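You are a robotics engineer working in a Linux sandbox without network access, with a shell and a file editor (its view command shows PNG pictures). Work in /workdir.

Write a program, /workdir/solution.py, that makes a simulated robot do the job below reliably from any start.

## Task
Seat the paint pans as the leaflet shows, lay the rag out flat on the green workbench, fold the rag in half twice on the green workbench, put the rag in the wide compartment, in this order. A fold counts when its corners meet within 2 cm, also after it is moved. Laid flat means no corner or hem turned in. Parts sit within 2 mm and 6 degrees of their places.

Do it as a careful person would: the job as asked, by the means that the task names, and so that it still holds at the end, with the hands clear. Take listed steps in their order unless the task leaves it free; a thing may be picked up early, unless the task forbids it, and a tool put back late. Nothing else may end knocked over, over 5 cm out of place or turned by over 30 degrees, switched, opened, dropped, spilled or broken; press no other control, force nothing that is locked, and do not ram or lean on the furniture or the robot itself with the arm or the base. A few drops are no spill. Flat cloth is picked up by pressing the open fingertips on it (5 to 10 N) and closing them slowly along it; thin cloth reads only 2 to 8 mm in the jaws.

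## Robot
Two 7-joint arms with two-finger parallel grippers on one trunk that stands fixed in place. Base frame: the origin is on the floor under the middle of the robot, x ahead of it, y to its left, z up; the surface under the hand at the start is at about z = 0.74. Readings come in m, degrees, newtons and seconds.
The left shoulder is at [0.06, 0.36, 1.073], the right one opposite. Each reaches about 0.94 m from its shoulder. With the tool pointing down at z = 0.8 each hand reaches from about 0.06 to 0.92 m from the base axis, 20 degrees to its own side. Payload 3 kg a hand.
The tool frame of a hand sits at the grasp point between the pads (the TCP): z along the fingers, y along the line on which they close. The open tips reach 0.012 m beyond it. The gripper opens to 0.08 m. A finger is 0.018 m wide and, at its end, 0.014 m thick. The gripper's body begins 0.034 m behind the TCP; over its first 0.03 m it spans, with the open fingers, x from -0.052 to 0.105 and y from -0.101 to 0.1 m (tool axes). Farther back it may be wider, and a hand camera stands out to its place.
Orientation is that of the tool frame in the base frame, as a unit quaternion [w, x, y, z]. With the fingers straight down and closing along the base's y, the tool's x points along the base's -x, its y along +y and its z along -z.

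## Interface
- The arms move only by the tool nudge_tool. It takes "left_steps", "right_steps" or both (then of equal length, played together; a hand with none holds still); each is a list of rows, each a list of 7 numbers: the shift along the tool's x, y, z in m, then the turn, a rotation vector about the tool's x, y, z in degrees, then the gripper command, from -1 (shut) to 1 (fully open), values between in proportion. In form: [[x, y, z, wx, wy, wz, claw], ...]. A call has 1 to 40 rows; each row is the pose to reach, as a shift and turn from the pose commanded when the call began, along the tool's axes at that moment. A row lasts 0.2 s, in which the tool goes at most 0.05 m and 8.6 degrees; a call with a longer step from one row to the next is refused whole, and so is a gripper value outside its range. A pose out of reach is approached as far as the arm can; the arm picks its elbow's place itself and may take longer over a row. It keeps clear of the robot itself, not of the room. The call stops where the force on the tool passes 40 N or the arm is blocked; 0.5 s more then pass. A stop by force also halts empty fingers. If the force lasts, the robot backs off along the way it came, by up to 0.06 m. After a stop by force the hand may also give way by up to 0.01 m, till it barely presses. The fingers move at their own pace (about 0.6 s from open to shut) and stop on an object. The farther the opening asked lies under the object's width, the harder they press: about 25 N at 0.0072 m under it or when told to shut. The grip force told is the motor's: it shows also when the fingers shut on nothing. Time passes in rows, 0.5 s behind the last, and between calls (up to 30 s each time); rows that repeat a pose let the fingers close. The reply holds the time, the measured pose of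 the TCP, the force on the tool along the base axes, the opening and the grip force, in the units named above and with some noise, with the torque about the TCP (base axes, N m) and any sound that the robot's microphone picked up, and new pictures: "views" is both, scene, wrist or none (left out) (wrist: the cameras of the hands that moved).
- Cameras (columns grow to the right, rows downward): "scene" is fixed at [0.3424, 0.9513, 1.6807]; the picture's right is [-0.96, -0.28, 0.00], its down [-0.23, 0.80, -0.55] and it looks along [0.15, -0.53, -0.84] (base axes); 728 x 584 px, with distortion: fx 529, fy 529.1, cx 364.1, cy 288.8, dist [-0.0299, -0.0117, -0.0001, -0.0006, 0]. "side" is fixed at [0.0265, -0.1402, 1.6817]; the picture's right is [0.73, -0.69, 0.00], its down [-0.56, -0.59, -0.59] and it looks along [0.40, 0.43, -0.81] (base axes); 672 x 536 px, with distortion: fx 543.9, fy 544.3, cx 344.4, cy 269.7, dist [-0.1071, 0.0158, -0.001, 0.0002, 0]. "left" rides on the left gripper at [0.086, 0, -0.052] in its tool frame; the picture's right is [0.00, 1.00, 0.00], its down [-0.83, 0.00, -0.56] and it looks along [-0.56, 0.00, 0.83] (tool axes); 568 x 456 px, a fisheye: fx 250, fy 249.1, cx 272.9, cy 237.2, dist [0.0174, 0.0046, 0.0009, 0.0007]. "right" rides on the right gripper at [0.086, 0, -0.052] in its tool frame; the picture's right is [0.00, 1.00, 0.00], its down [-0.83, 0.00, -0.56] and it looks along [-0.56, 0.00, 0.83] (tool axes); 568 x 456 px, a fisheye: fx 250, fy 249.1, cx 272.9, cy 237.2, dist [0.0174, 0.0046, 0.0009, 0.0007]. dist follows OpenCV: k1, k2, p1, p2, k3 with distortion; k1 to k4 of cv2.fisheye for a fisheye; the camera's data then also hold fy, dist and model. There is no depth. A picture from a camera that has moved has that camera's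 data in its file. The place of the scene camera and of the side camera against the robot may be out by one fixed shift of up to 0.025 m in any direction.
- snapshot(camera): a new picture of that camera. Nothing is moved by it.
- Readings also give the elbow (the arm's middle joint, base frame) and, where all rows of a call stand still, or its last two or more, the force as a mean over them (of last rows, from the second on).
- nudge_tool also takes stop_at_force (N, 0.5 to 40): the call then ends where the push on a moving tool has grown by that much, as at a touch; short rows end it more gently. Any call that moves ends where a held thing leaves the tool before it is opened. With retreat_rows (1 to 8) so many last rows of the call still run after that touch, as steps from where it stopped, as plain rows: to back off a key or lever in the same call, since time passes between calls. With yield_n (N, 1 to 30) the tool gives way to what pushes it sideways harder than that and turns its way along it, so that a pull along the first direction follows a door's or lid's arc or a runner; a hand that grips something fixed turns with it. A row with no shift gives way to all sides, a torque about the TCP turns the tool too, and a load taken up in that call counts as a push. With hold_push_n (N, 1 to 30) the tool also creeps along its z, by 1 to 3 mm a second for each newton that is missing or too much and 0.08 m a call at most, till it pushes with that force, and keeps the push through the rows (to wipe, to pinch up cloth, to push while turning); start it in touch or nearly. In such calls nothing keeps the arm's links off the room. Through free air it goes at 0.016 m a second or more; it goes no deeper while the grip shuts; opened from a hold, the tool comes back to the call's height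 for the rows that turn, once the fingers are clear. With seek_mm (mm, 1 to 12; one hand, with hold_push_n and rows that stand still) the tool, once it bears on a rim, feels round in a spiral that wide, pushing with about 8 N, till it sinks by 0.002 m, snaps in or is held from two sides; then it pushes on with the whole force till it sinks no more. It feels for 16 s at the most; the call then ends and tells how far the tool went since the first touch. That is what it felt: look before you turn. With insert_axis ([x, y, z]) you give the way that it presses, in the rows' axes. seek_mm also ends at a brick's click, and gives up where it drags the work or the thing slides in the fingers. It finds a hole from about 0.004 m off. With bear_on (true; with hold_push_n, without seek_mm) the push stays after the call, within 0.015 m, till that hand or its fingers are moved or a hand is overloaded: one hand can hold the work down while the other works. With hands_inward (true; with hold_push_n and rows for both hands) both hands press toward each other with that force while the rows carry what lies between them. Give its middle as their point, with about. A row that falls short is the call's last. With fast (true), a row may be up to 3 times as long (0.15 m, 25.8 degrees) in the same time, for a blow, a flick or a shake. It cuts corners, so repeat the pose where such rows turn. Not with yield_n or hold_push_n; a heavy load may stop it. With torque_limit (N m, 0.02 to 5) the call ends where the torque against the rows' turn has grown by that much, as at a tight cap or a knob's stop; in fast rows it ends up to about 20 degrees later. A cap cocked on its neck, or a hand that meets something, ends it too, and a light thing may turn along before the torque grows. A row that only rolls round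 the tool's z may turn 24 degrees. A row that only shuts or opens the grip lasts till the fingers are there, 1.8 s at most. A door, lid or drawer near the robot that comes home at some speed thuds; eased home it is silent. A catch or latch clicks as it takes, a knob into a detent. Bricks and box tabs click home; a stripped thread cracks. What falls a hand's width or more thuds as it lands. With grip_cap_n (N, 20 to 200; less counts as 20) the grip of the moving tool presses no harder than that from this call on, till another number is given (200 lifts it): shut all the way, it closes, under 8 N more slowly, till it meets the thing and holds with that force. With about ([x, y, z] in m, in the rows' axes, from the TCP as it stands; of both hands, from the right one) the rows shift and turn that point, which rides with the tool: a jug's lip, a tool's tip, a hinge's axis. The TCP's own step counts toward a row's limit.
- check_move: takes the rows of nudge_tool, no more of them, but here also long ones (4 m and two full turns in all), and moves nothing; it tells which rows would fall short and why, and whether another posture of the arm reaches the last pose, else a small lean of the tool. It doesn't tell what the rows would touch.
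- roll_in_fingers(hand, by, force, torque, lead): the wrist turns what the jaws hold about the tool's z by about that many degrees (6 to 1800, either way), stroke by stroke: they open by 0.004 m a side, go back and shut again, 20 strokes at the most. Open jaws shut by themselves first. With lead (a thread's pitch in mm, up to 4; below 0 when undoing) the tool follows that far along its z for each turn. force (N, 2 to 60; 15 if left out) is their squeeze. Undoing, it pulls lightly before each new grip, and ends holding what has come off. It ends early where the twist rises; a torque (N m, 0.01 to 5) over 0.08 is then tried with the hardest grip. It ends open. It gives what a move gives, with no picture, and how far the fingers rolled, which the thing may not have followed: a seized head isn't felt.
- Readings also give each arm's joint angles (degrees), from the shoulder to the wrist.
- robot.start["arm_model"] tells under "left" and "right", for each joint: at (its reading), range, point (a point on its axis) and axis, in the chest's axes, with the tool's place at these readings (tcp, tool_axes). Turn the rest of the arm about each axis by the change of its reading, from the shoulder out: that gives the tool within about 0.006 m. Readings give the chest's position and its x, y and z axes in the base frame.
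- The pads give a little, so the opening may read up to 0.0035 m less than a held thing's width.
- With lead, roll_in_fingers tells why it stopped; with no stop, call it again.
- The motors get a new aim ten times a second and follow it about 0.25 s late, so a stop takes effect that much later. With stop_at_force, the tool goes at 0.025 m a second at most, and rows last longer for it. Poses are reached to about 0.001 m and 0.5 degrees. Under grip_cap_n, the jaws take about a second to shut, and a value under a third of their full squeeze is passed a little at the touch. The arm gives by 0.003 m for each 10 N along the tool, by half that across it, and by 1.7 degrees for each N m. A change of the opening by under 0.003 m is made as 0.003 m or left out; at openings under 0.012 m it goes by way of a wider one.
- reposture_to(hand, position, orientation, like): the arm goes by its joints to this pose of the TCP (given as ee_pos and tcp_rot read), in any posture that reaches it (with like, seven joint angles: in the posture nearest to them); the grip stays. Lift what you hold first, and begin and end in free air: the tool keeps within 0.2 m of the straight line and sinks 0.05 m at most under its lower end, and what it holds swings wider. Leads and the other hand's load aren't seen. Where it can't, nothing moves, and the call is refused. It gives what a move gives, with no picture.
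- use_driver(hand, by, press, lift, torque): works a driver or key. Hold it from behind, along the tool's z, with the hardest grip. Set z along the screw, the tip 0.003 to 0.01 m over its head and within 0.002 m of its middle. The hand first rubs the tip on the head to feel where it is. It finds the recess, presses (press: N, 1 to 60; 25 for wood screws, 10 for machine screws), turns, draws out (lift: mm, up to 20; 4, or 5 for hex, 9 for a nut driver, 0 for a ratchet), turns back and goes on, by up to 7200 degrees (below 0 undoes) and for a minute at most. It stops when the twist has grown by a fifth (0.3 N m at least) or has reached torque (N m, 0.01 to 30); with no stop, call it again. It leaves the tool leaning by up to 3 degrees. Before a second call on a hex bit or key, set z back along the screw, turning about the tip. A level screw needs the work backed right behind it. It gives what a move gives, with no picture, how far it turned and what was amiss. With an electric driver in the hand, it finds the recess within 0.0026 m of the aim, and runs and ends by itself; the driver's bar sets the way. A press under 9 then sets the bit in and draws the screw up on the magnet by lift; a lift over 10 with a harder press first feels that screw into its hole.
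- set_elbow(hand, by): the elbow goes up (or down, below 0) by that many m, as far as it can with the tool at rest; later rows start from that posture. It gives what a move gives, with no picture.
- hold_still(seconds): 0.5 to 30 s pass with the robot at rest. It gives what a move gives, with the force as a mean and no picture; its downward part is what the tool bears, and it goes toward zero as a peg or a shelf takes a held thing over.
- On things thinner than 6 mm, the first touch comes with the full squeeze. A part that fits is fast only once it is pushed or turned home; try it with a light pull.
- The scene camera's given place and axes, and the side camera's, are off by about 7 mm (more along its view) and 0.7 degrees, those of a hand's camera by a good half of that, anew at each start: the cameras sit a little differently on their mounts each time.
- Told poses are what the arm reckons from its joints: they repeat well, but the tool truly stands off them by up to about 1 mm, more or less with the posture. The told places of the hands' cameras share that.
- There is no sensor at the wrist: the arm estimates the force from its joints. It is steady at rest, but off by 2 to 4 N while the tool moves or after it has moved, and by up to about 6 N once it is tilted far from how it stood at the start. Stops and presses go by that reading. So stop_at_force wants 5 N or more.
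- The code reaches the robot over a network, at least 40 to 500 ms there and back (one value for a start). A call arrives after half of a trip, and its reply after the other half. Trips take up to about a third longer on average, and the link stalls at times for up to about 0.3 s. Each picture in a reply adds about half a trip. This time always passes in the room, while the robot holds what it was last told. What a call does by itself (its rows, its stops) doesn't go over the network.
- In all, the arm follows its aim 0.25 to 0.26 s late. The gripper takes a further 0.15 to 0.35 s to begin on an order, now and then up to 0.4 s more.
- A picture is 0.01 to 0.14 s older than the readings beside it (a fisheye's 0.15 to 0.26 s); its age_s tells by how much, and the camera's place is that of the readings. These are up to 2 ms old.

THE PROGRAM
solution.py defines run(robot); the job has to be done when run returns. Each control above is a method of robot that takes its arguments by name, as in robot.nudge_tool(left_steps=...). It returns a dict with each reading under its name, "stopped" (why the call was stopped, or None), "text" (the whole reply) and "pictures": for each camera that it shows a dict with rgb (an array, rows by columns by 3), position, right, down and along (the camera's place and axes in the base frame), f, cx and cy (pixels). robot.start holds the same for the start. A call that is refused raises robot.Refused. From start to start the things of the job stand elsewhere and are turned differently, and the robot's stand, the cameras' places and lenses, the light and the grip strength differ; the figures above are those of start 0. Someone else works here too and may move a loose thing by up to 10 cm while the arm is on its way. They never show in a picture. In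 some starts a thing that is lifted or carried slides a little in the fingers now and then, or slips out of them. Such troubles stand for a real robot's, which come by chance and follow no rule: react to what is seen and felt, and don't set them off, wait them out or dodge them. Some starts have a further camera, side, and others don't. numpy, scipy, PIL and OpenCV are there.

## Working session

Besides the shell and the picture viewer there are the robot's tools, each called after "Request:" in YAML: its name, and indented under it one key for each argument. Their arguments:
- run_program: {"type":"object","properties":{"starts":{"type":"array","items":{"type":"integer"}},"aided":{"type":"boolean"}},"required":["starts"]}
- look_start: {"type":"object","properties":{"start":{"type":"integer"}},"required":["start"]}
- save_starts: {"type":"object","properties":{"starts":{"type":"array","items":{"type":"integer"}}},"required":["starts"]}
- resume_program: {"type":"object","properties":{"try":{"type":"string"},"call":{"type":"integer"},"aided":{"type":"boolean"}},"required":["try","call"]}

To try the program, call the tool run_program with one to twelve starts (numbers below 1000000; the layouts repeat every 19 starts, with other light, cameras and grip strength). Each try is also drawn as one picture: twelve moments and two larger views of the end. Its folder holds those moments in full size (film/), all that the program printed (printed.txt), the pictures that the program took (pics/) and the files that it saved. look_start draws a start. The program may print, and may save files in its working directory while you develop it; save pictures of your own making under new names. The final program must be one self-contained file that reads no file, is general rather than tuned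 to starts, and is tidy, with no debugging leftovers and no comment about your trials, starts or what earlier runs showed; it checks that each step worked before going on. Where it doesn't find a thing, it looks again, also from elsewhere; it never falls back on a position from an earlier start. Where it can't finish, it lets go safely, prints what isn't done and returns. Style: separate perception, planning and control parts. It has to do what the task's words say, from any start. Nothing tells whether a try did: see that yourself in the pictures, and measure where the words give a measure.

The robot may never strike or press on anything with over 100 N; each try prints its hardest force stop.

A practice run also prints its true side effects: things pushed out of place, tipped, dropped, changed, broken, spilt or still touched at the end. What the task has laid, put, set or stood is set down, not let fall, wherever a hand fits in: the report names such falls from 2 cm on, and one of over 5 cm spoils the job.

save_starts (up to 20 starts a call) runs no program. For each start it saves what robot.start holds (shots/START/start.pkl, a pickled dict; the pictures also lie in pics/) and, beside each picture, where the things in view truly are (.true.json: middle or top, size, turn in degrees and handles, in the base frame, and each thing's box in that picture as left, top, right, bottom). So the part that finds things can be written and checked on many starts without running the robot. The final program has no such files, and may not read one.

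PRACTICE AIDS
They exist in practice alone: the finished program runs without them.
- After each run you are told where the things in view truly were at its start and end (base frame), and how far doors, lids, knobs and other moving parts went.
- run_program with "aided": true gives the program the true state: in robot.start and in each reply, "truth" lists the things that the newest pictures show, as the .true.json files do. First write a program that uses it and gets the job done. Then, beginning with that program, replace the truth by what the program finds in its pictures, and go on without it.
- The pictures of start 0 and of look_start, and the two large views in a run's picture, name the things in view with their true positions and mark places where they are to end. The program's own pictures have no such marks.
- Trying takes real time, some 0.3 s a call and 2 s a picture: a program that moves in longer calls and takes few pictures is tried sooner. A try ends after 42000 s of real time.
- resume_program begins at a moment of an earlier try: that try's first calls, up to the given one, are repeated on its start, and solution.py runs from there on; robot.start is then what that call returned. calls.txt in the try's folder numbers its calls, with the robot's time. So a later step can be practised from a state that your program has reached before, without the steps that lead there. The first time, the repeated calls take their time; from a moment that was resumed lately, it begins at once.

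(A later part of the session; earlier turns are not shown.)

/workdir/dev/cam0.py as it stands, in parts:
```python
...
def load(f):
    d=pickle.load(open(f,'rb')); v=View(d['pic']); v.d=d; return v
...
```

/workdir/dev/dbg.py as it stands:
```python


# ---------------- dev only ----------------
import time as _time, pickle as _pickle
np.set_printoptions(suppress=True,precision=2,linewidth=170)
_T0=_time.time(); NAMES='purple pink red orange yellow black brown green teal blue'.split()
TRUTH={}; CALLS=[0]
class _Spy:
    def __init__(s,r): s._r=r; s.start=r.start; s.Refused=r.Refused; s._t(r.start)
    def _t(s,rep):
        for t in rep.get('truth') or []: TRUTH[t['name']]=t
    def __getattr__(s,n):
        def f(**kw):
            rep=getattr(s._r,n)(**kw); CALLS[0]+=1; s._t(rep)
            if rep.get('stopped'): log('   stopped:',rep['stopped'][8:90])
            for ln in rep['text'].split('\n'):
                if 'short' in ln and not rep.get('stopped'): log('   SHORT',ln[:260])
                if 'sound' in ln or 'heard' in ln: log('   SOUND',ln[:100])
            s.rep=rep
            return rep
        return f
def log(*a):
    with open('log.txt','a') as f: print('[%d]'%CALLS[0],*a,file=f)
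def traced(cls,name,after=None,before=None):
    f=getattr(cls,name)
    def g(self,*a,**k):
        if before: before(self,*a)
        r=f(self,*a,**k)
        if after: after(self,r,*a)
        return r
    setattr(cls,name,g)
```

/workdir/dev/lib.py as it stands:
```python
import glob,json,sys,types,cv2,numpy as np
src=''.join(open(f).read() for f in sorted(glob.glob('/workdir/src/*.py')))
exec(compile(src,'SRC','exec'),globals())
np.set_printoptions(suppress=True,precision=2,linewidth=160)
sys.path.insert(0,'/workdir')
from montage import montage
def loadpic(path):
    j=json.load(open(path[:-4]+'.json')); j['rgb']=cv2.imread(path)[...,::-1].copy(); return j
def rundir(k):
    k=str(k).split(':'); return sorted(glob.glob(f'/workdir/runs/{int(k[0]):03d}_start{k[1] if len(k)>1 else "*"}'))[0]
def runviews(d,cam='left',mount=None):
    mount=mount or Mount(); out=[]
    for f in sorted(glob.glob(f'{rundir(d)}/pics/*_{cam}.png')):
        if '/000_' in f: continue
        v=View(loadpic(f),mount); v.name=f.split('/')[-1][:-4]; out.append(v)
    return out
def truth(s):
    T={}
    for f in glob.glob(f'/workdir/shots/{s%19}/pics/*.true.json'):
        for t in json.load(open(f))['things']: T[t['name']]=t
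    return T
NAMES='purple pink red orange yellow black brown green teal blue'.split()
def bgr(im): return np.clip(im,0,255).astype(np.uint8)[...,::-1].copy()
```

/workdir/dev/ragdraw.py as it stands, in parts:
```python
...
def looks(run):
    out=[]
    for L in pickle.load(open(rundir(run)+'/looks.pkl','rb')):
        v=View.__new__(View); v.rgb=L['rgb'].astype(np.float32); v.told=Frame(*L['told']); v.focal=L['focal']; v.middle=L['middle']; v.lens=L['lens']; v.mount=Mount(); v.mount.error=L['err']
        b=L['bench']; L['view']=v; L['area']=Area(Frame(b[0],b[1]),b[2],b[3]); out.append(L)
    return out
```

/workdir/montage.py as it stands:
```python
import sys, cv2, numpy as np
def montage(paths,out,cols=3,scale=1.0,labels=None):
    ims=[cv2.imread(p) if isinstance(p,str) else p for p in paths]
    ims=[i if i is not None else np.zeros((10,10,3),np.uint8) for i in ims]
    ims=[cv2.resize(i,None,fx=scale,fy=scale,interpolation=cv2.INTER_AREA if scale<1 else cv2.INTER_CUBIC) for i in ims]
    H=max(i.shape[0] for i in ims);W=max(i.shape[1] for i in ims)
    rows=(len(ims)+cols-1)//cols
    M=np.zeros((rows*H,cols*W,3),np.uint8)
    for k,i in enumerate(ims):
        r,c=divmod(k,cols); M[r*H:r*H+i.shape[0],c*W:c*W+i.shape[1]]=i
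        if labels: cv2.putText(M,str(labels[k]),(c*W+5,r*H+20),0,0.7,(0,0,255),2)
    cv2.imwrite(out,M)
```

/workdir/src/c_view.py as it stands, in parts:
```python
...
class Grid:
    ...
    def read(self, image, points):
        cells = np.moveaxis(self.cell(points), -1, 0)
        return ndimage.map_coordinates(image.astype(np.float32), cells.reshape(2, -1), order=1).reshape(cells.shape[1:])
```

View /workdir/v/a.png

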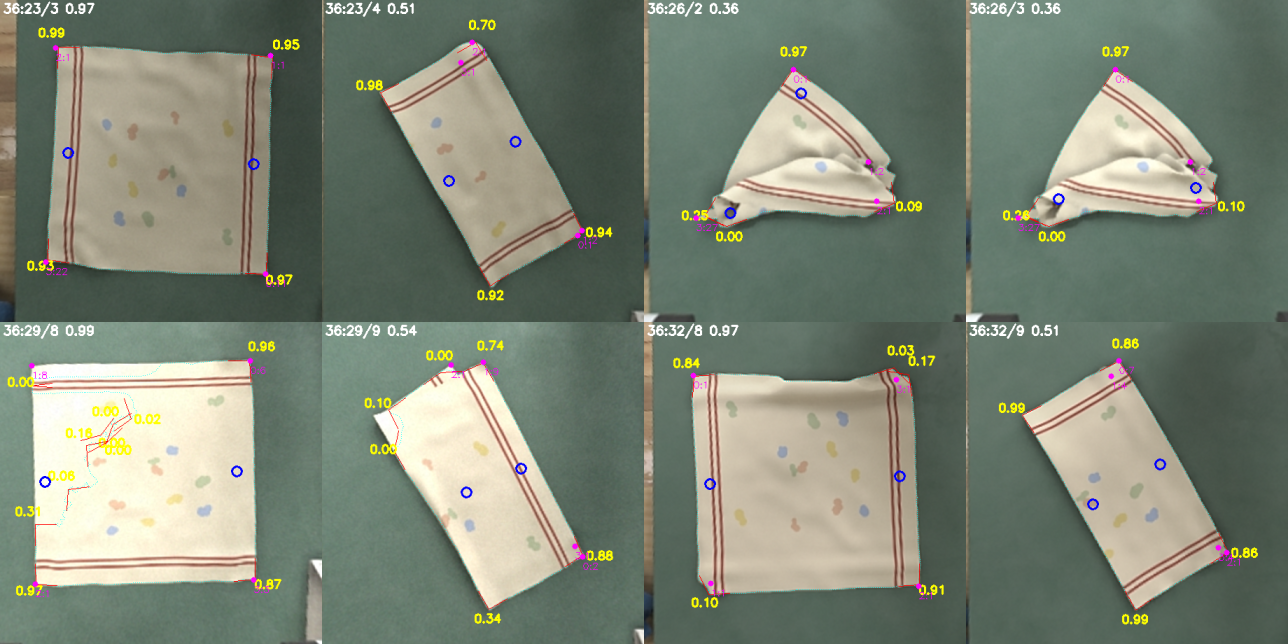

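```bash
cd /workdir; python - <<'E'
exec(open('/workdir/dev/lib.py').read()); exec(open('/workdir/dev/ragdraw.py').read())
P=[];F=[]
for d in sorted(glob.glob('runs/02[78]_*')+glob.glob('runs/036_*')):
    r=d[5:8]+':'+d.split('start')[1]
    try: Ls=looks(r)
    except Exception: continue
    for a,b in zip(Ls,Ls[1:]):
        if b['truth'][0] is None or b['truth'][1]<.96 or len(a['pinch'])<2 or a['truth'][0] is None: continue
        k={int(np.linalg.norm(a['truth'][0][:,:2]-p[:2],axis=1).argmin()) for p in a['pinch']}
        for j,t in enumerate(b['truth'][0]): (P if j in k else F).append(round((t[2]-.74)*1e3))
for n,v in (('pinched',P),('free',F)): print(n,len(v),sorted(x for x in v if x>2))
E
cat src/m_pans.py | sed -n 1,120p
```

```text
pinched 172 [3, 3, 3, 3, 3, 3, 4, 4, 5, 5, 5, 5, 5, 6, 6, 6, 7, 7, 7, 7, 8, 8, 8, 8, 8, 8, 8, 9, 9, 9, 9, 9, 9, 9, 9, 9, 10, 18]
free 172 [3, 3, 3, 3, 3, 4, 4, 4, 4, 4, 5, 5, 5, 5, 5, 5, 5, 6, 6, 6, 6, 7, 7, 7, 7, 8, 8, 8, 8, 8, 8, 8, 8, 8, 8, 8, 8, 9, 9, 9, 9, 9, 10, 10, 10, 10, 10, 11, 11, 11, 12, 12, 13, 13, 15, 17, 17, 18, 22, 23, 24]


# ======================================================================================
# Control: seating the pans
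# ======================================================================================

class PanWork:
    """Finds the tray and the pans, and seats each pan in the well behind the swatch of its colour."""

    LOOKOUTS = ((0.52, 0.48), (0.60, 0.55), (0.45, 0.35), (0.45, 0.70), (0.35, 0.55))
    FINGERTIP_GAP = 0.0022

    def __init__(self, arms, hand):
        self.arms, self.hand = arms, hand
        self.tray = None
        self.board = None
        self.palette = None
        self.pans = {}
        self.seated = set()

    def run(self):
        self.locate_tray()
        self.survey()
        for _ in range(3):
            for well in range(len(WELLS)):
                if well not in self.seated:
                    self.seat(well)
            self.inspect_tray()
            if len(self.seated) == len(WELLS):
                return
        raise Unfinished(f"{len(WELLS) - len(self.seated)} of the pans are not seated")

    # Moving and looking.

    @property
    def well_yaw(self):
        """The yaw at which the hand closes along the wells."""
        return wrapped(self.tray.yaw - 90, -45, 180)

    def travel(self, goal):
        """Goes to a pose by way of a height that clears everything in the paint set."""
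        arms, hand = self.arms, self.hand
        for attempt in range(2):
            now = arms.pose(hand)
            safe = self.tray.origin[2] + 0.042 + 0.0005 * max(length(now.lean), length(goal.lean))
            far = length((goal.position - now.position)[:2]) > 0.025 or abs(goal.yaw - now.yaw) > 15
            if attempt or far and arms.is_wound(hand):
                open_air = arms.shoulders[hand][:2] + 0.42 * unit((self.tray.origin - arms.shoulders[hand])[:2])
                arms.unwind(hand, Pose(at_height(open_air, safe + 0.1), float(np.clip(goal.yaw, -60, 60))))
                now, far = arms.pose(hand), True
            path = [now.at(max(now.position[2], safe)), goal.at(max(goal.position[2], safe))] if far else []
            arms.go(hand, *path, goal, rest=2)
            if "left the tool" in (arms.reading["stopped"] or ""):
                return False
            if arms.is_at(hand, goal):
                return True
        return False

    def view_from(self, pose):
        self.travel(pose)
        return self.arms.look(self.hand)

    def locate_tray(self):
        """Finds the tray, and calibrates the hand's camera on its swatches."""
        for x, y in self.LOOKOUTS * 2:
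            lookout = Pose(np.array([x, y, BENCH_GUESS + 0.28]), 0.0, (3.0, 0.0), MAX_OPENING)
            self.arms.go(self.hand, self.arms.pose(self.hand).at(lookout.position[2] + 0.02), lookout, rest=3)
            views = [self.arms.look(self.hand)]
            rough = find_tray(views[0], BENCH_GUESS - BENCH_LEVEL)
            self.tray = rough and fit_tray(views[0], rough, (0.005, 0.003))
            if self.tray is None:
                continue
            middle = self.tray.to_base([0.012, 0.0, 0.0])
            for turn, pitch in ((170, 12), (90, 18), (0, 26), (0, 0)):
                views.append(self.view_from(viewpoint(middle, self.well_yaw + turn, pitch, 0.175)))
            tray = calibrate_on_tray(views, self.tray)
            if tray is not None:
                self.tray, self.board, self.palette = tray, tray, Palette(views[1:], tray)
                return
        raise Unfinished("the tray of the paint set was not found")

    def track_tray(self, view):
        """Follows the box, which stands loose on its board. Tells whether this view bore it out."""
        tray = fit_tray(view, self.tray)
        if tray is not None:
            self.tray = tray
            return True
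        for turn, distance in ((90, 0.22), (0, 0.3), (140, 0.3)):
            view = self.view_from(viewpoint(self.tray.origin, self.well_yaw + turn, 18, distance, None))
            rough = find_tray(view, self.tray.origin[2])
            tray = None if rough is None else fit_tray(view, rough, (0.006, 0.005, 0.003, 0.0015))
            if tray is not None:
                self.tray = tray
                return False
        raise Unfinished("the tray of the paint set was lost from sight")

    def survey(self, wanted=None):
        """Looks over the board for the loose pans, and farther afield while some are missing."""
        wanted = set(range(len(WELLS))) - self.seated if wanted is None else {wanted}
        rounds = ([(-0.17, y, 0, 20, 0.2) for y in (-0.02, 0.12, 0.26)],
                  [(0.02, y, 0, 15, 0.22) for y in (0.21, 0.0)] + [(-0.17, y, -60, 20, 0.24) for y in (0.05, 0.22)],
                  [(x, y, 0, 20, 0.24) for y in (0.42, -0.2) for x in (-0.17, 0.02)])
        sightings = []
        for spots in rounds:
            for x, y, turn, pitch, distance in spots:
                target = self.tray.to_base([x, y, 0.0])
                view = self.view_from(viewpoint(target, self.well_yaw + 90 + turn, pitch, distance))
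                sightings += spot_pans(view, self.tray, target, 0.17)
            self.pans = self.named(sightings)
            if wanted <= set(self.pans):
                return

    def named(self, sightings):
        """The frames of the loose pans among the sightings, by the index of their well."""
        seats = [seat_frame(self.tray, well).origin for well in self.seated]
        loose = [s for s in sightings if all(length(s.frame.origin - seat) > 0.006 for seat in seats)
                 and not (is_over_tray(s.frame, self.tray) and self.palette.is_wood(s.colour))]
        pans = name_pans(loose, self.palette, sorted(set(range(len(WELLS))) - self.seated))
        return {well: settled(pan) for well, pan in pans.items()}
```

```bash
cd /workdir; python - <<'E'
import pickle,numpy as np
for s in range(19):
    d=pickle.load(open(f'shots/{s}/start.pkl','rb')); print(s,np.round(d['left_ee_pos'],2).tolist(),np.round(d['right_ee_pos'],2).tolist(),end=' | ' if s%2==0 else '\n')
E
echo; sed -n 120,288p src/m_pans.py; sed -n 70,86p src/c_view.py; sed -n 1,54p src/g_plan_paint.py
```

```text
0 [0.07, 0.78, 1.05] [0.54, 0.09, 1.0] | 1 [0.37, 0.56, 1.05] [0.41, 0.06, 1.06]
2 [0.32, 0.41, 1.09] [0.59, 0.02, 1.04] | 3 [0.34, 0.41, 1.05] [0.64, 0.0, 0.99]
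4 [0.38, 0.42, 1.01] [0.63, 0.01, 0.99] | 5 [0.41, 0.47, 1.07] [0.57, 0.03, 1.03]
6 [0.37, 0.49, 1.09] [0.59, 0.0, 1.01] | 7 [0.37, 0.54, 1.07] [0.41, 0.07, 1.07]
8 [0.07, 0.78, 1.02] [0.48, 0.02, 0.99] | 9 [0.07, 0.78, 1.03] [0.41, 0.06, 1.06]
10 [0.36, 0.44, 1.05] [0.48, 0.07, 1.01] | 11 [0.37, 0.51, 1.02] [0.48, 0.05, 1.0]
12 [0.07, 0.78, 1.0] [0.59, 0.02, 1.04] | 13 [0.07, 0.78, 1.07] [0.54, 0.04, 0.99]
14 [0.31, 0.44, 1.09] [0.49, 0.01, 1.06] | 15 [0.38, 0.56, 1.01] [0.48, 0.08, 0.99]
16 [0.36, 0.42, 1.09] [0.57, 0.01, 1.02] | 17 [0.38, 0.43, 1.01] [0.53, 0.02, 1.03]
18 [0.07, 0.78, 1.04] [0.48, 0.01, 1.04] | 

    def inspect_tray(self):
        """Checks all wells from above, and from close by those that leave a doubt."""
        seated = set()
        for x in (-0.016, 0.086):
            view = self.view_from(viewpoint(self.tray.to_base([x, 0.0, 0.0]), self.well_yaw, 26, 0.16))
            if self.track_tray(view):
                seated |= {well for well in range(len(WELLS)) if self.shows_seated(view, well)}
        self.seated = seated | {well for well in sorted(self.seated - seated) if self.inspect_well(well)}

    def inspect_well(self, well):
        """Tells whether the right pan sits in a well; notes where the pans about it lie if not."""
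        for turn, pitch, distance in ((0, 18, 0.14), (90, 22, 0.16), (0, 28, 0.17)):
            seat = seat_frame(self.tray, well).origin
            view = self.view_from(viewpoint(seat, self.well_yaw + turn, pitch, distance, None))
            if not self.track_tray(view):
                continue
            if self.shows_seated(view, well):
                return True
            self.seated.discard(well)
            seen = self.named(spot_pans(view, self.tray, seat, 0.1))
            self.pans.update(seen)
            if well in seen and seen[well].origin[2] > seat[2] + 0.002:
                break
        return False

    def shows_seated(self, view, well):
        pan = fit_pan(view, seat_frame(self.tray, well), (0.002, 0.0015, 0.0015))
        if pan is None or not is_seated(pan, self.tray, well):
            return False
        colour = patch_colour(view, pan, PAINT_HALF)
        return self.palette.distance(colour, well) < 32 and not self.palette.is_wood(colour)

    # Handling.

    def seat(self, well):
        for _ in range(7):
            if well not in self.pans:
                self.survey(well)
            if well not in self.pans:
                break
            index = self.choose_pan(well)
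            grasp, held = self.pick(index)
            if held is None:
                continue
            if index != well or not grasp.direct:
                self.park(index, held)
            elif self.insert(well, held):
                self.seated.add(well)
                self.pans.pop(well, None)
                return

    def grasp_for(self, index, barred=(), favoured=None):
        others = [pan for k, pan in self.pans.items() if k != index] + [seat_frame(self.tray, k) for k in self.seated]
        obstacles = set_blocks(self.tray, self.board) + [pan_block(pan) for pan in others]
        shoulder = self.arms.shoulders[self.hand]
        return plan_pan_grasp(self.pans[index], obstacles, shoulder, self.well_yaw + 70, barred, favoured)

    def choose_pan(self, well):
        """The pan for this well if there is room to take it, else a neighbour that is in its way."""
        distances = {k: length(pan.origin - self.pans[well].origin) for k, pan in self.pans.items()}
        for index in sorted(distances, key=distances.get):
            grasp = self.grasp_for(index) if distances[index] < 0.065 else None
            if grasp is not None and grasp.room > 0.0015:
                return index
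        return well

    def approach(self, index):
        """Hovers over a pan and looks at it till the planned grasp is borne out. Gives it, or None."""
        arms, hand = self.arms, self.hand
        barred, looked_from = [], None
        for _ in range(6):
            grasp = self.grasp_for(index, barred, looked_from)
            if grasp is None:
                break
            hover = grasp.pose.backed(0.045)
            if looked_from is not None and arms.is_at(hand, hover, 0.015, 7):
                return grasp
            if not self.travel(hover):
                barred.append(hover)
                continue
            seen = self.named(spot_pans(arms.look(hand), self.tray, self.pans[index].origin, 0.1))
            if index not in seen:
                above = viewpoint(self.pans[index].origin, self.well_yaw + 90, 25, 0.18)
                seen = self.named(spot_pans(self.view_from(above), self.tray, self.pans[index].origin, 0.15))
            if index not in seen:
                break
            self.pans.update(seen)
            looked_from = hover
        del self.pans[index]
        return None

    def pick(self, index):
        """Takes a pan. Gives the grasp and the pan's frame in the tool, which is None after a miss."""
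        arms, hand = self.arms, self.hand
        grasp = self.approach(index)
        if grasp is None:
            return None, None
        arms.go(hand, grasp.pose.backed(0.03), grasp.pose.backed(0.015), rest=1)
        if arms.go(hand, grasp.pose, step=0.005, stop_at_force=9):
            arms.grip([hand], 0.0)
            if abs(arms.width(hand) - grasp.width + 0.001) < 0.003:
                held = arms.pose(hand).frame.inverse().carrying(self.pans.pop(index))
                arms.go(hand, grasp.pose.backed(0.03).opened(0.0), step=0.02)
                return grasp, replace(held, origin=held.origin * [1, 0, 1])
            arms.grip([hand], grasp.pose.opening)
        arms.go(hand, grasp.pose.backed(0.045), step=0.02)
        del self.pans[index]
        return grasp, None

    def carry(self, goal):
        """Brings the held pan to a pose. Tells whether it is still between the fingers."""
        self.travel(goal)
        if self.arms.width(self.hand) > 0.01:
            return True
        self.pans.clear()
        return False

    def let_go(self):
        arms, hand = self.arms, self.hand
        arms.grip([hand], max(arms.width(hand), 0.03) + 0.008)
        arms.go(hand, arms.pose(hand).backed(0.03), step=0.015)

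    def park(self, index, held):
        """Sets a pan down in the wide compartment, where there is room to take it by its ends."""
        goal = parking_frame(self.tray, self.pans.values())
        if abs(held.axes[1, 1]) > 0.7:
            goal = goal.moved(np.zeros(3), UP * 90)
        pose = parking_pose(held, goal, self.well_yaw)
        if self.carry(pose.shifted(UP * 0.03)):
            self.arms.go(self.hand, pose.shifted(UP * 0.008), step=0.02)
            self.arms.go(self.hand, pose, step=0.004, stop_at_force=7)
            self.pans[index] = goal
            self.let_go()

    def insert(self, well, held):
        """Lowers the held pan into its well, lets go, and tells whether it sits there."""
        arms, hand = self.arms, self.hand
        for attempt in range(4):
            if not self.carry(carrying_pose(held, seat_frame(self.tray, well), self.well_yaw).shifted(UP * 0.04)):
                return False
            view = arms.look(hand)
            sag = measure_sag(view, arms.pose(hand).frame.carrying(held))
            if sag > 0.0012:
                held = held.moved(-UP * sag)
            if self.track_tray(view) and self.lower_into(well, held, feel=attempt > 0):
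                break
        self.let_go()
        return self.inspect_well(well)

    def lower_into(self, well, held, feel):
        """Goes down as far as the fingers allow, feeling for the well if asked to. Tells whether the pan is in."""
        arms, hand = self.arms, self.hand
        pose = carrying_pose(held, seat_frame(self.tray, well), self.well_yaw)
        rim = pose.position[2] - FLOOR_LEVEL
        lowest = pose.position[2] + max(0.001, self.tray.origin[2] + self.FINGERTIP_GAP - fingertip_height(pose))
        inside = max(lowest + 0.0008, rim - 0.0022)
        arms.go(hand, pose.at(rim + 0.01), step=0.02, rest=1)
        for height in (0.005, 0.003, 0.002):
            arms.slide(hand, at_height(pose.position, rim + height), rest=1)
            if length((arms.pose(hand).position - pose.position)[:2]) < 0.0003:
                break
        arms.slide(hand, at_height(pose.position, lowest), step=0.003, stop_at_force=7)
        if not feel or arms.pose(hand).position[2] < inside:
            return arms.pose(hand).position[2] < inside
        arms.grip([hand], 0.0, hold_push_n=5, seek_mm=3)
        place = arms.pose(hand).position
        arms.slide(hand, at_height(place, max(lowest, place[2] + 0.001)))
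        return place[2] < inside
        self.step, self.z = step, z
        self.corner = np.asarray(middle[:2], float) - half
        self.shape = tuple(np.round(2 * np.broadcast_to(half, 2) / step).astype(int))

    def points(self):
        return self.place(np.moveaxis(np.indices(self.shape), 0, -1))

    def place(self, cells):
        flat = self.corner + np.asarray(cells, float) * self.step
        return np.concatenate([flat, np.full(flat.shape[:-1] + (1,), self.z)], -1)

    def cell(self, points):
        return (np.asarray(points)[..., :2] - self.corner) / self.step

    def read(self, image, points):
        cells = np.moveaxis(self.cell(points), -1, 0)
        return ndimage.map_coordinates(image.astype(np.float32), cells.reshape(2, -1), order=1).reshape(cells.shape[1:])


# ======================================================================================
# Planning: the pans
# ======================================================================================

@dataclass(frozen=True)
class Block:
    """A box to keep clear of, between two corners in a frame."""
    frame: Frame
    low: np.ndarray
    high: np.ndarray

    def distance(self, points):
        local = self.frame.to_local(points)
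        beyond = np.maximum(np.asarray(self.low) - local, local - np.asarray(self.high))
        return np.linalg.norm(np.maximum(beyond, 0), axis=-1) + np.minimum(beyond.max(-1), 0)


def pan_block(pan):
    return Block(pan, PAN_SIZE * [-0.5, -0.5, -1], PAN_SIZE * [0.5, 0.5, 0])


def set_blocks(tray, board):
    """The bench, the board with its rails, the box with its walls, and the tray."""
    (board_low, board_high), (low, high) = BOARD, BOX
    fixed = [((-1, -1, BENCH_LEVEL - 0.1), (1, 1, BENCH_LEVEL)), BOARD]
    for y in (board_low[1], board_high[1] - RAIL_WIDTH):
        fixed.append(((board_low[0], y, BOARD_LEVEL), (board_high[0], y + RAIL_WIDTH, RAIL_LEVEL)))
    loose = [(low, at_height(high, FLOOR_LEVEL)), (at_height(TRAY_LOW, FLOOR_LEVEL), at_height(TRAY_HIGH, 0.0))]
    for y in (low[1], TRAY_HIGH[1], high[1] - WALL):
        loose.append(((low[0], y, low[2]), (high[0], y + WALL, high[2])))
    for x in (low[0], high[0] - WALL):
        loose.append(((x, low[1], low[2]), (x + WALL, high[1], high[2])))
    return [Block(board, *pair) for pair in fixed] + [Block(tray, *pair) for pair in loose]


def hand_points(opening):
    """Points on the fingers and on the face of the gripper's body, in the tool frame."""
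    heights, thicknesses = np.transpose(FINGER_PROFILE)
    points = [(x, side * (opening / 2 + share * np.interp(height, heights, thicknesses)), TIP_REACH - height)
              for height in (0.0, 0.004, 0.009, 0.015, 0.02, 0.026, 0.031)
              for side in (1, -1) for share in (0.0, 0.33, 0.67, 1.0)
              for x in np.linspace(-0.5, 0.5, 4) * FINGER_WIDTH]
    points += [(x, y, TIP_REACH - heights[-1]) for xs, ys in BODY_SPANS
               for x in np.linspace(*xs, 4) for y in np.linspace(*ys, 9)]
    return np.array(points)


def clearance(pose, blocks):
    points = pose.frame.to_base(hand_points(pose.opening))
    return min(float(block.distance(points).min()) for block in blocks)
```

```bash
cd /workdir && ls && wc -l src/* dev/*.py && cat build.sh
```

```text
build.sh
corners.py
crop.py
dev
last.py
lefts.py
looks.py
montage.py
pics
runs
shots
show.py
solution.py
src
start0
v
    51 src/a_head.py
   125 src/b_geometry.py
    86 src/c_view.py
   231 src/d_paint.py
   184 src/e_rag.py
   166 src/g_plan_paint.py
   198 src/h_plan_rag.py
    54 src/i_plan_fold.py
   118 src/k_arms.py
   288 src/m_pans.py
   246 src/n_rag.py
    20 dev/b1.py
   180 dev/base0.py
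    15 dev/cal_test.py
    78 dev/cam0.py
    31 dev/dbg.py
    16 dev/e1.py
    12 dev/e2.py
    25 dev/e3.py
    25 dev/ears.py
    12 dev/flat_data.py
    31 dev/hooks_pan.py
    41 dev/hooks_rag.py
    23 dev/lib.py
     6 dev/p1.py
    17 dev/p2.py
    17 dev/plan_test.py
    12 dev/q1.py
     5 dev/q2.py
     6 dev/q3.py
     7 dev/q4.py
     5 dev/q5.py
     5 dev/r1.py
    21 dev/r2.py
    23 dev/ragdraw.py
     5 dev/x1.py
    14 dev/x2.py
    33 dev/x3.py
    30 dev/x4.py
    11 dev/x_common.py
    35 dev/x_fold.py
    96 dev/x_q.py
  2604 total
#!/bin/bash
# ./build.sh            -> final solution.py ;  ./build.sh dev/x.py -> with dev hooks
cd /workdir; if [ -z "$1" ]; then cat src/*.py > solution.py; else cat src/*.py dev/dbg.py "$@" > solution.py; fi; python -c "import ast;ast.parse(open('solution.py').read())"
```

```bash
cd /workdir && cat src/a_head.py src/b_geometry.py src/c_view.py
```

```text
"""Seats the paint pans, then lays out, folds and stows the rag.

Parts: geometry, perception, planning, control, and the job that ties them together.
Lengths are in metres, angles in degrees, and places in the base frame unless said otherwise.
"""
from dataclasses import dataclass, replace
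from itertools import permutations, product

import cv2
import numpy as np
from scipy import ndimage
from scipy.optimize import least_squares, linear_sum_assignment
from scipy.spatial.transform import Rotation

# The robot.
BENCH_GUESS = 0.74
MAX_OPENING = 0.08
TIP_REACH = 0.012
WRIST_LENGTH = 0.207
FINGER_WIDTH = 0.018
FINGER_PROFILE = ((0.0, 0.014), (0.015, 0.014), (0.031, 0.026), (0.046, 0.026))  # height, thickness
BODY_SPANS = (((-0.052, 0.035), (-0.101, 0.101)), ((0.035, 0.105), (-0.045, 0.045)))  # x, y
CAMERA_PLACE = np.array([0.086, 0.0, -0.052])
CAMERA_AXIS = np.array([-0.563, 0.0, 0.826])

# A pan, in a frame on the middle of its top face with x along its length.
PAN_SIZE = np.array([0.046, 0.028, 0.014])
PAINT_HALF = np.array([0.02125, 0.0123])

# The paint set, in the frame of the tray: on its top face, amid the swatches, x toward the leaflet.
# Each well lies behind the swatch of its colour; they are listed in the leaflet's order.
SWATCH_HALF = np.array([0.0061, 0.0128])
SWATCHES = np.array([[x, 0.034 * k, 0.0] for x in (0.051, -0.051) for k in range(-2, 3)])
WELLS = SWATCHES + [0.0348, 0.0001, 0.0]
WELL_HALF = np.array([0.0236, 0.0146])
TRAY_LOW, TRAY_HIGH = np.array([-0.084, -0.089]), np.array([0.144, 0.089])
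BENCH_LEVEL, BOARD_LEVEL, FLOOR_LEVEL, RIM_LEVEL = -0.0205, -0.0115, -0.0055, 0.0125
COMPARTMENT_MIDDLE = np.array([0.030, 0.2105, FLOOR_LEVEL])
COMPARTMENT_HALF = np.array([0.113, 0.112])
BOARD = (np.array([-0.227, -0.1325, BENCH_LEVEL]), np.array([0.163, 0.3675, BOARD_LEVEL]))
BOX = (np.array([-0.0925, -0.0975, BOARD_LEVEL]), np.array([0.1525, 0.3325, RIM_LEVEL]))
LEAFLET = (np.array([0.205, -0.128, BENCH_LEVEL]), np.array([0.45, 0.36, 0.2]))
RAIL_WIDTH, RAIL_LEVEL, WALL = 0.012, 0.0005, 0.009

# The rag.
RAG_SIDE = 0.315
LAYS = 24


class Unfinished(Exception):
    """A step could not be done."""


# ======================================================================================
# Geometry
# ======================================================================================

UP = np.array([0.0, 0.0, 1.0])


def length(vector):
    return float(np.linalg.norm(vector))


def unit(vector):
    return np.asarray(vector, float) / (length(vector) + 1e-12)


def heading(vector):
    return float(np.degrees(np.arctan2(vector[1], vector[0])))


def toward(angle):
    return np.array([np.cos(np.radians(angle)), np.sin(np.radians(angle))])


def square_to(vector):
    return np.array([-vector[1], vector[0]])


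def crossing(first, second):
    """Where two lines meet, each given by a point and a direction."""
    steps = np.linalg.lstsq(np.transpose([first[1], -second[1]]), second[0] - first[0], rcond=None)[0]
    return first[0] + steps[0] * first[1]


def at_height(point, z):
    return np.array([point[0], point[1], z])


def wrapped(angle, middle=0.0, period=360.0):
    """The angle, changed by whole periods, that lies nearest to middle."""
    return (angle - middle + period / 2) % period - period / 2 + middle


def turned(rotation_vector):
    return Rotation.from_rotvec(rotation_vector, degrees=True).as_matrix()


@dataclass(frozen=True)
class Frame:
    """A place and three axes, which are the columns of a matrix."""
    origin: np.ndarray
    axes: np.ndarray

    @staticmethod
    def level(origin, yaw):
        return Frame(np.asarray(origin, float), turned(UP * yaw))

    @property
    def yaw(self):
        return heading(self.axes[:, 0])

    @property
    def tilt(self):
        return float(np.degrees(np.arccos(min(1.0, abs(self.axes[2, 2])))))

    def to_base(self, points):
        return self.origin + np.asarray(points) @ self.axes.T

    def to_local(self, points):
        return (np.asarray(points) - self.origin) @ self.axes

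    def moved(self, shift, turn=(0.0, 0.0, 0.0)):
        """This frame shifted and turned along its own axes."""
        return Frame(self.to_base(shift), self.axes @ turned(turn))

    def carrying(self, other):
        return Frame(self.to_base(other.origin), self.axes @ other.axes)

    def inverse(self):
        return Frame(-self.origin @ self.axes, self.axes.T)


@dataclass(frozen=True)
class Pose:
    """A pose of a hand. At yaw 0 it closes along y and its camera looks along x.

    The yaw is not wrapped, so it also tells which way round the wrist has turned. The lean is
    a level vector: the direction in which the top of the hand leans, and by how many degrees.
    An opening of None leaves the fingers as they are.
    """
    position: np.ndarray
    yaw: float
    lean: tuple = (0.0, 0.0)
    opening: float = None

    @staticmethod
    def of(frame, near_yaw, opening=None):
        back = -frame.axes[:, 2]
        lean = unit(back[:2]) * frame.tilt
        upright = turned([lean[1], -lean[0], 0.0]) @ frame.axes
        return Pose(frame.origin, wrapped(heading(-upright[:, 0]), near_yaw), lean, opening)

    @property
    def frame(self):
        upright = turned(UP * self.yaw) @ np.diag([-1.0, 1.0, -1.0])
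        return Frame(np.asarray(self.position, float), turned([-self.lean[1], self.lean[0], 0.0]) @ upright)

    def shifted(self, shift):
        return replace(self, position=self.position + np.asarray(shift))

    def backed(self, distance):
        return self.shifted(-distance * self.frame.axes[:, 2])

    def at(self, z):
        return replace(self, position=at_height(self.position, z))

    def opened(self, opening):
        return replace(self, opening=opening)

    def blend(self, other, share):
        def mix(a, b):
            return np.asarray(a) + (np.asarray(b) - np.asarray(a)) * share
        return Pose(mix(self.position, other.position), float(mix(self.yaw, other.yaw)),
                    mix(self.lean, other.lean), other.opening)


# ======================================================================================
# Perception: pictures
# ======================================================================================

class Mount:
    """How far a camera sits off its told pose: a shift and a turn along its own axes."""

    def __init__(self):
        self.error = np.zeros(6)


class View:
    """A picture from a hand's fisheye camera, with the means to relate it to places."""

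    def __init__(self, picture, mount):
        self.rgb = np.asarray(picture["rgb"], np.float32)
        left, _, right = np.linalg.svd(np.array([picture[key] for key in ("right", "down", "along")], float).T)
        self.told = Frame(np.array(picture["position"], float), left @ right)
        self.focal = np.array([picture["f"], picture.get("fy", picture["f"])])
        self.middle = np.array([picture["cx"], picture["cy"]])
        self.lens = np.array([*picture.get("dist", [0.0] * 4)[3::-1], 1.0])
        self.mount = mount

    @property
    def camera(self):
        return self.told.moved(self.mount.error[:3], self.mount.error[3:])

    def project(self, points):
        local = self.camera.to_local(points)
        radius = np.hypot(local[..., 0], local[..., 1]) + 1e-12
        angle = np.arctan2(radius, local[..., 2])
        spread = angle * np.polyval(self.lens, angle ** 2) / radius
        return local[..., :2] * spread[..., None] * self.focal + self.middle

    def rays(self, pixels):
        flat = (np.asarray(pixels, float) - self.middle) / self.focal
        radius = np.linalg.norm(flat, axis=-1, keepdims=True) + 1e-12
        angle = radius
        for _ in range(5):
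            angle = radius / np.polyval(self.lens, angle ** 2)
        return np.concatenate([flat * np.sin(angle) / radius, np.cos(angle)], -1) @ self.camera.axes.T

    def on_plane(self, pixels, frame):
        """Where the rays of these pixels meet the frame's xy plane, in that frame."""
        eye, rays = frame.to_local(self.camera.origin), self.rays(pixels) @ frame.axes
        return eye - rays * (eye[2] / rays[..., 2:])

    def colours(self, points):
        pixels = self.project(points).astype(np.float32)
        rows = pixels.reshape(-1, pixels.shape[-2], 2)
        colours = cv2.remap(self.rgb, rows[..., 0], rows[..., 1], cv2.INTER_CUBIC)
        return np.maximum(colours, 0.0).reshape(*pixels.shape[:-1], 3)

    def shows(self, points):
        """Whether the points lie within the picture and above the gripper's body in it."""
        pixels = self.project(points)
        local = self.camera.to_local(points)
        height, width = self.rgb.shape[:2]
        return ((pixels > 2).all(-1) & (pixels < [width - 3, height - 3]).all(-1)
                & (np.linalg.norm((pixels - self.middle) / self.focal, axis=-1) < 1.1)
                & (local[..., 1] < 0.85 * local[..., 2]))


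class Grid:
    """A level raster: its rows run along x and its columns along y."""

    def __init__(self, middle, half, z, step):
        self.step, self.z = step, z
        self.corner = np.asarray(middle[:2], float) - half
        self.shape = tuple(np.round(2 * np.broadcast_to(half, 2) / step).astype(int))

    def points(self):
        return self.place(np.moveaxis(np.indices(self.shape), 0, -1))

    def place(self, cells):
        flat = self.corner + np.asarray(cells, float) * self.step
        return np.concatenate([flat, np.full(flat.shape[:-1] + (1,), self.z)], -1)

    def cell(self, points):
        return (np.asarray(points)[..., :2] - self.corner) / self.step

    def read(self, image, points):
        cells = np.moveaxis(self.cell(points), -1, 0)
        return ndimage.map_coordinates(image.astype(np.float32), cells.reshape(2, -1), order=1).reshape(cells.shape[1:])
```

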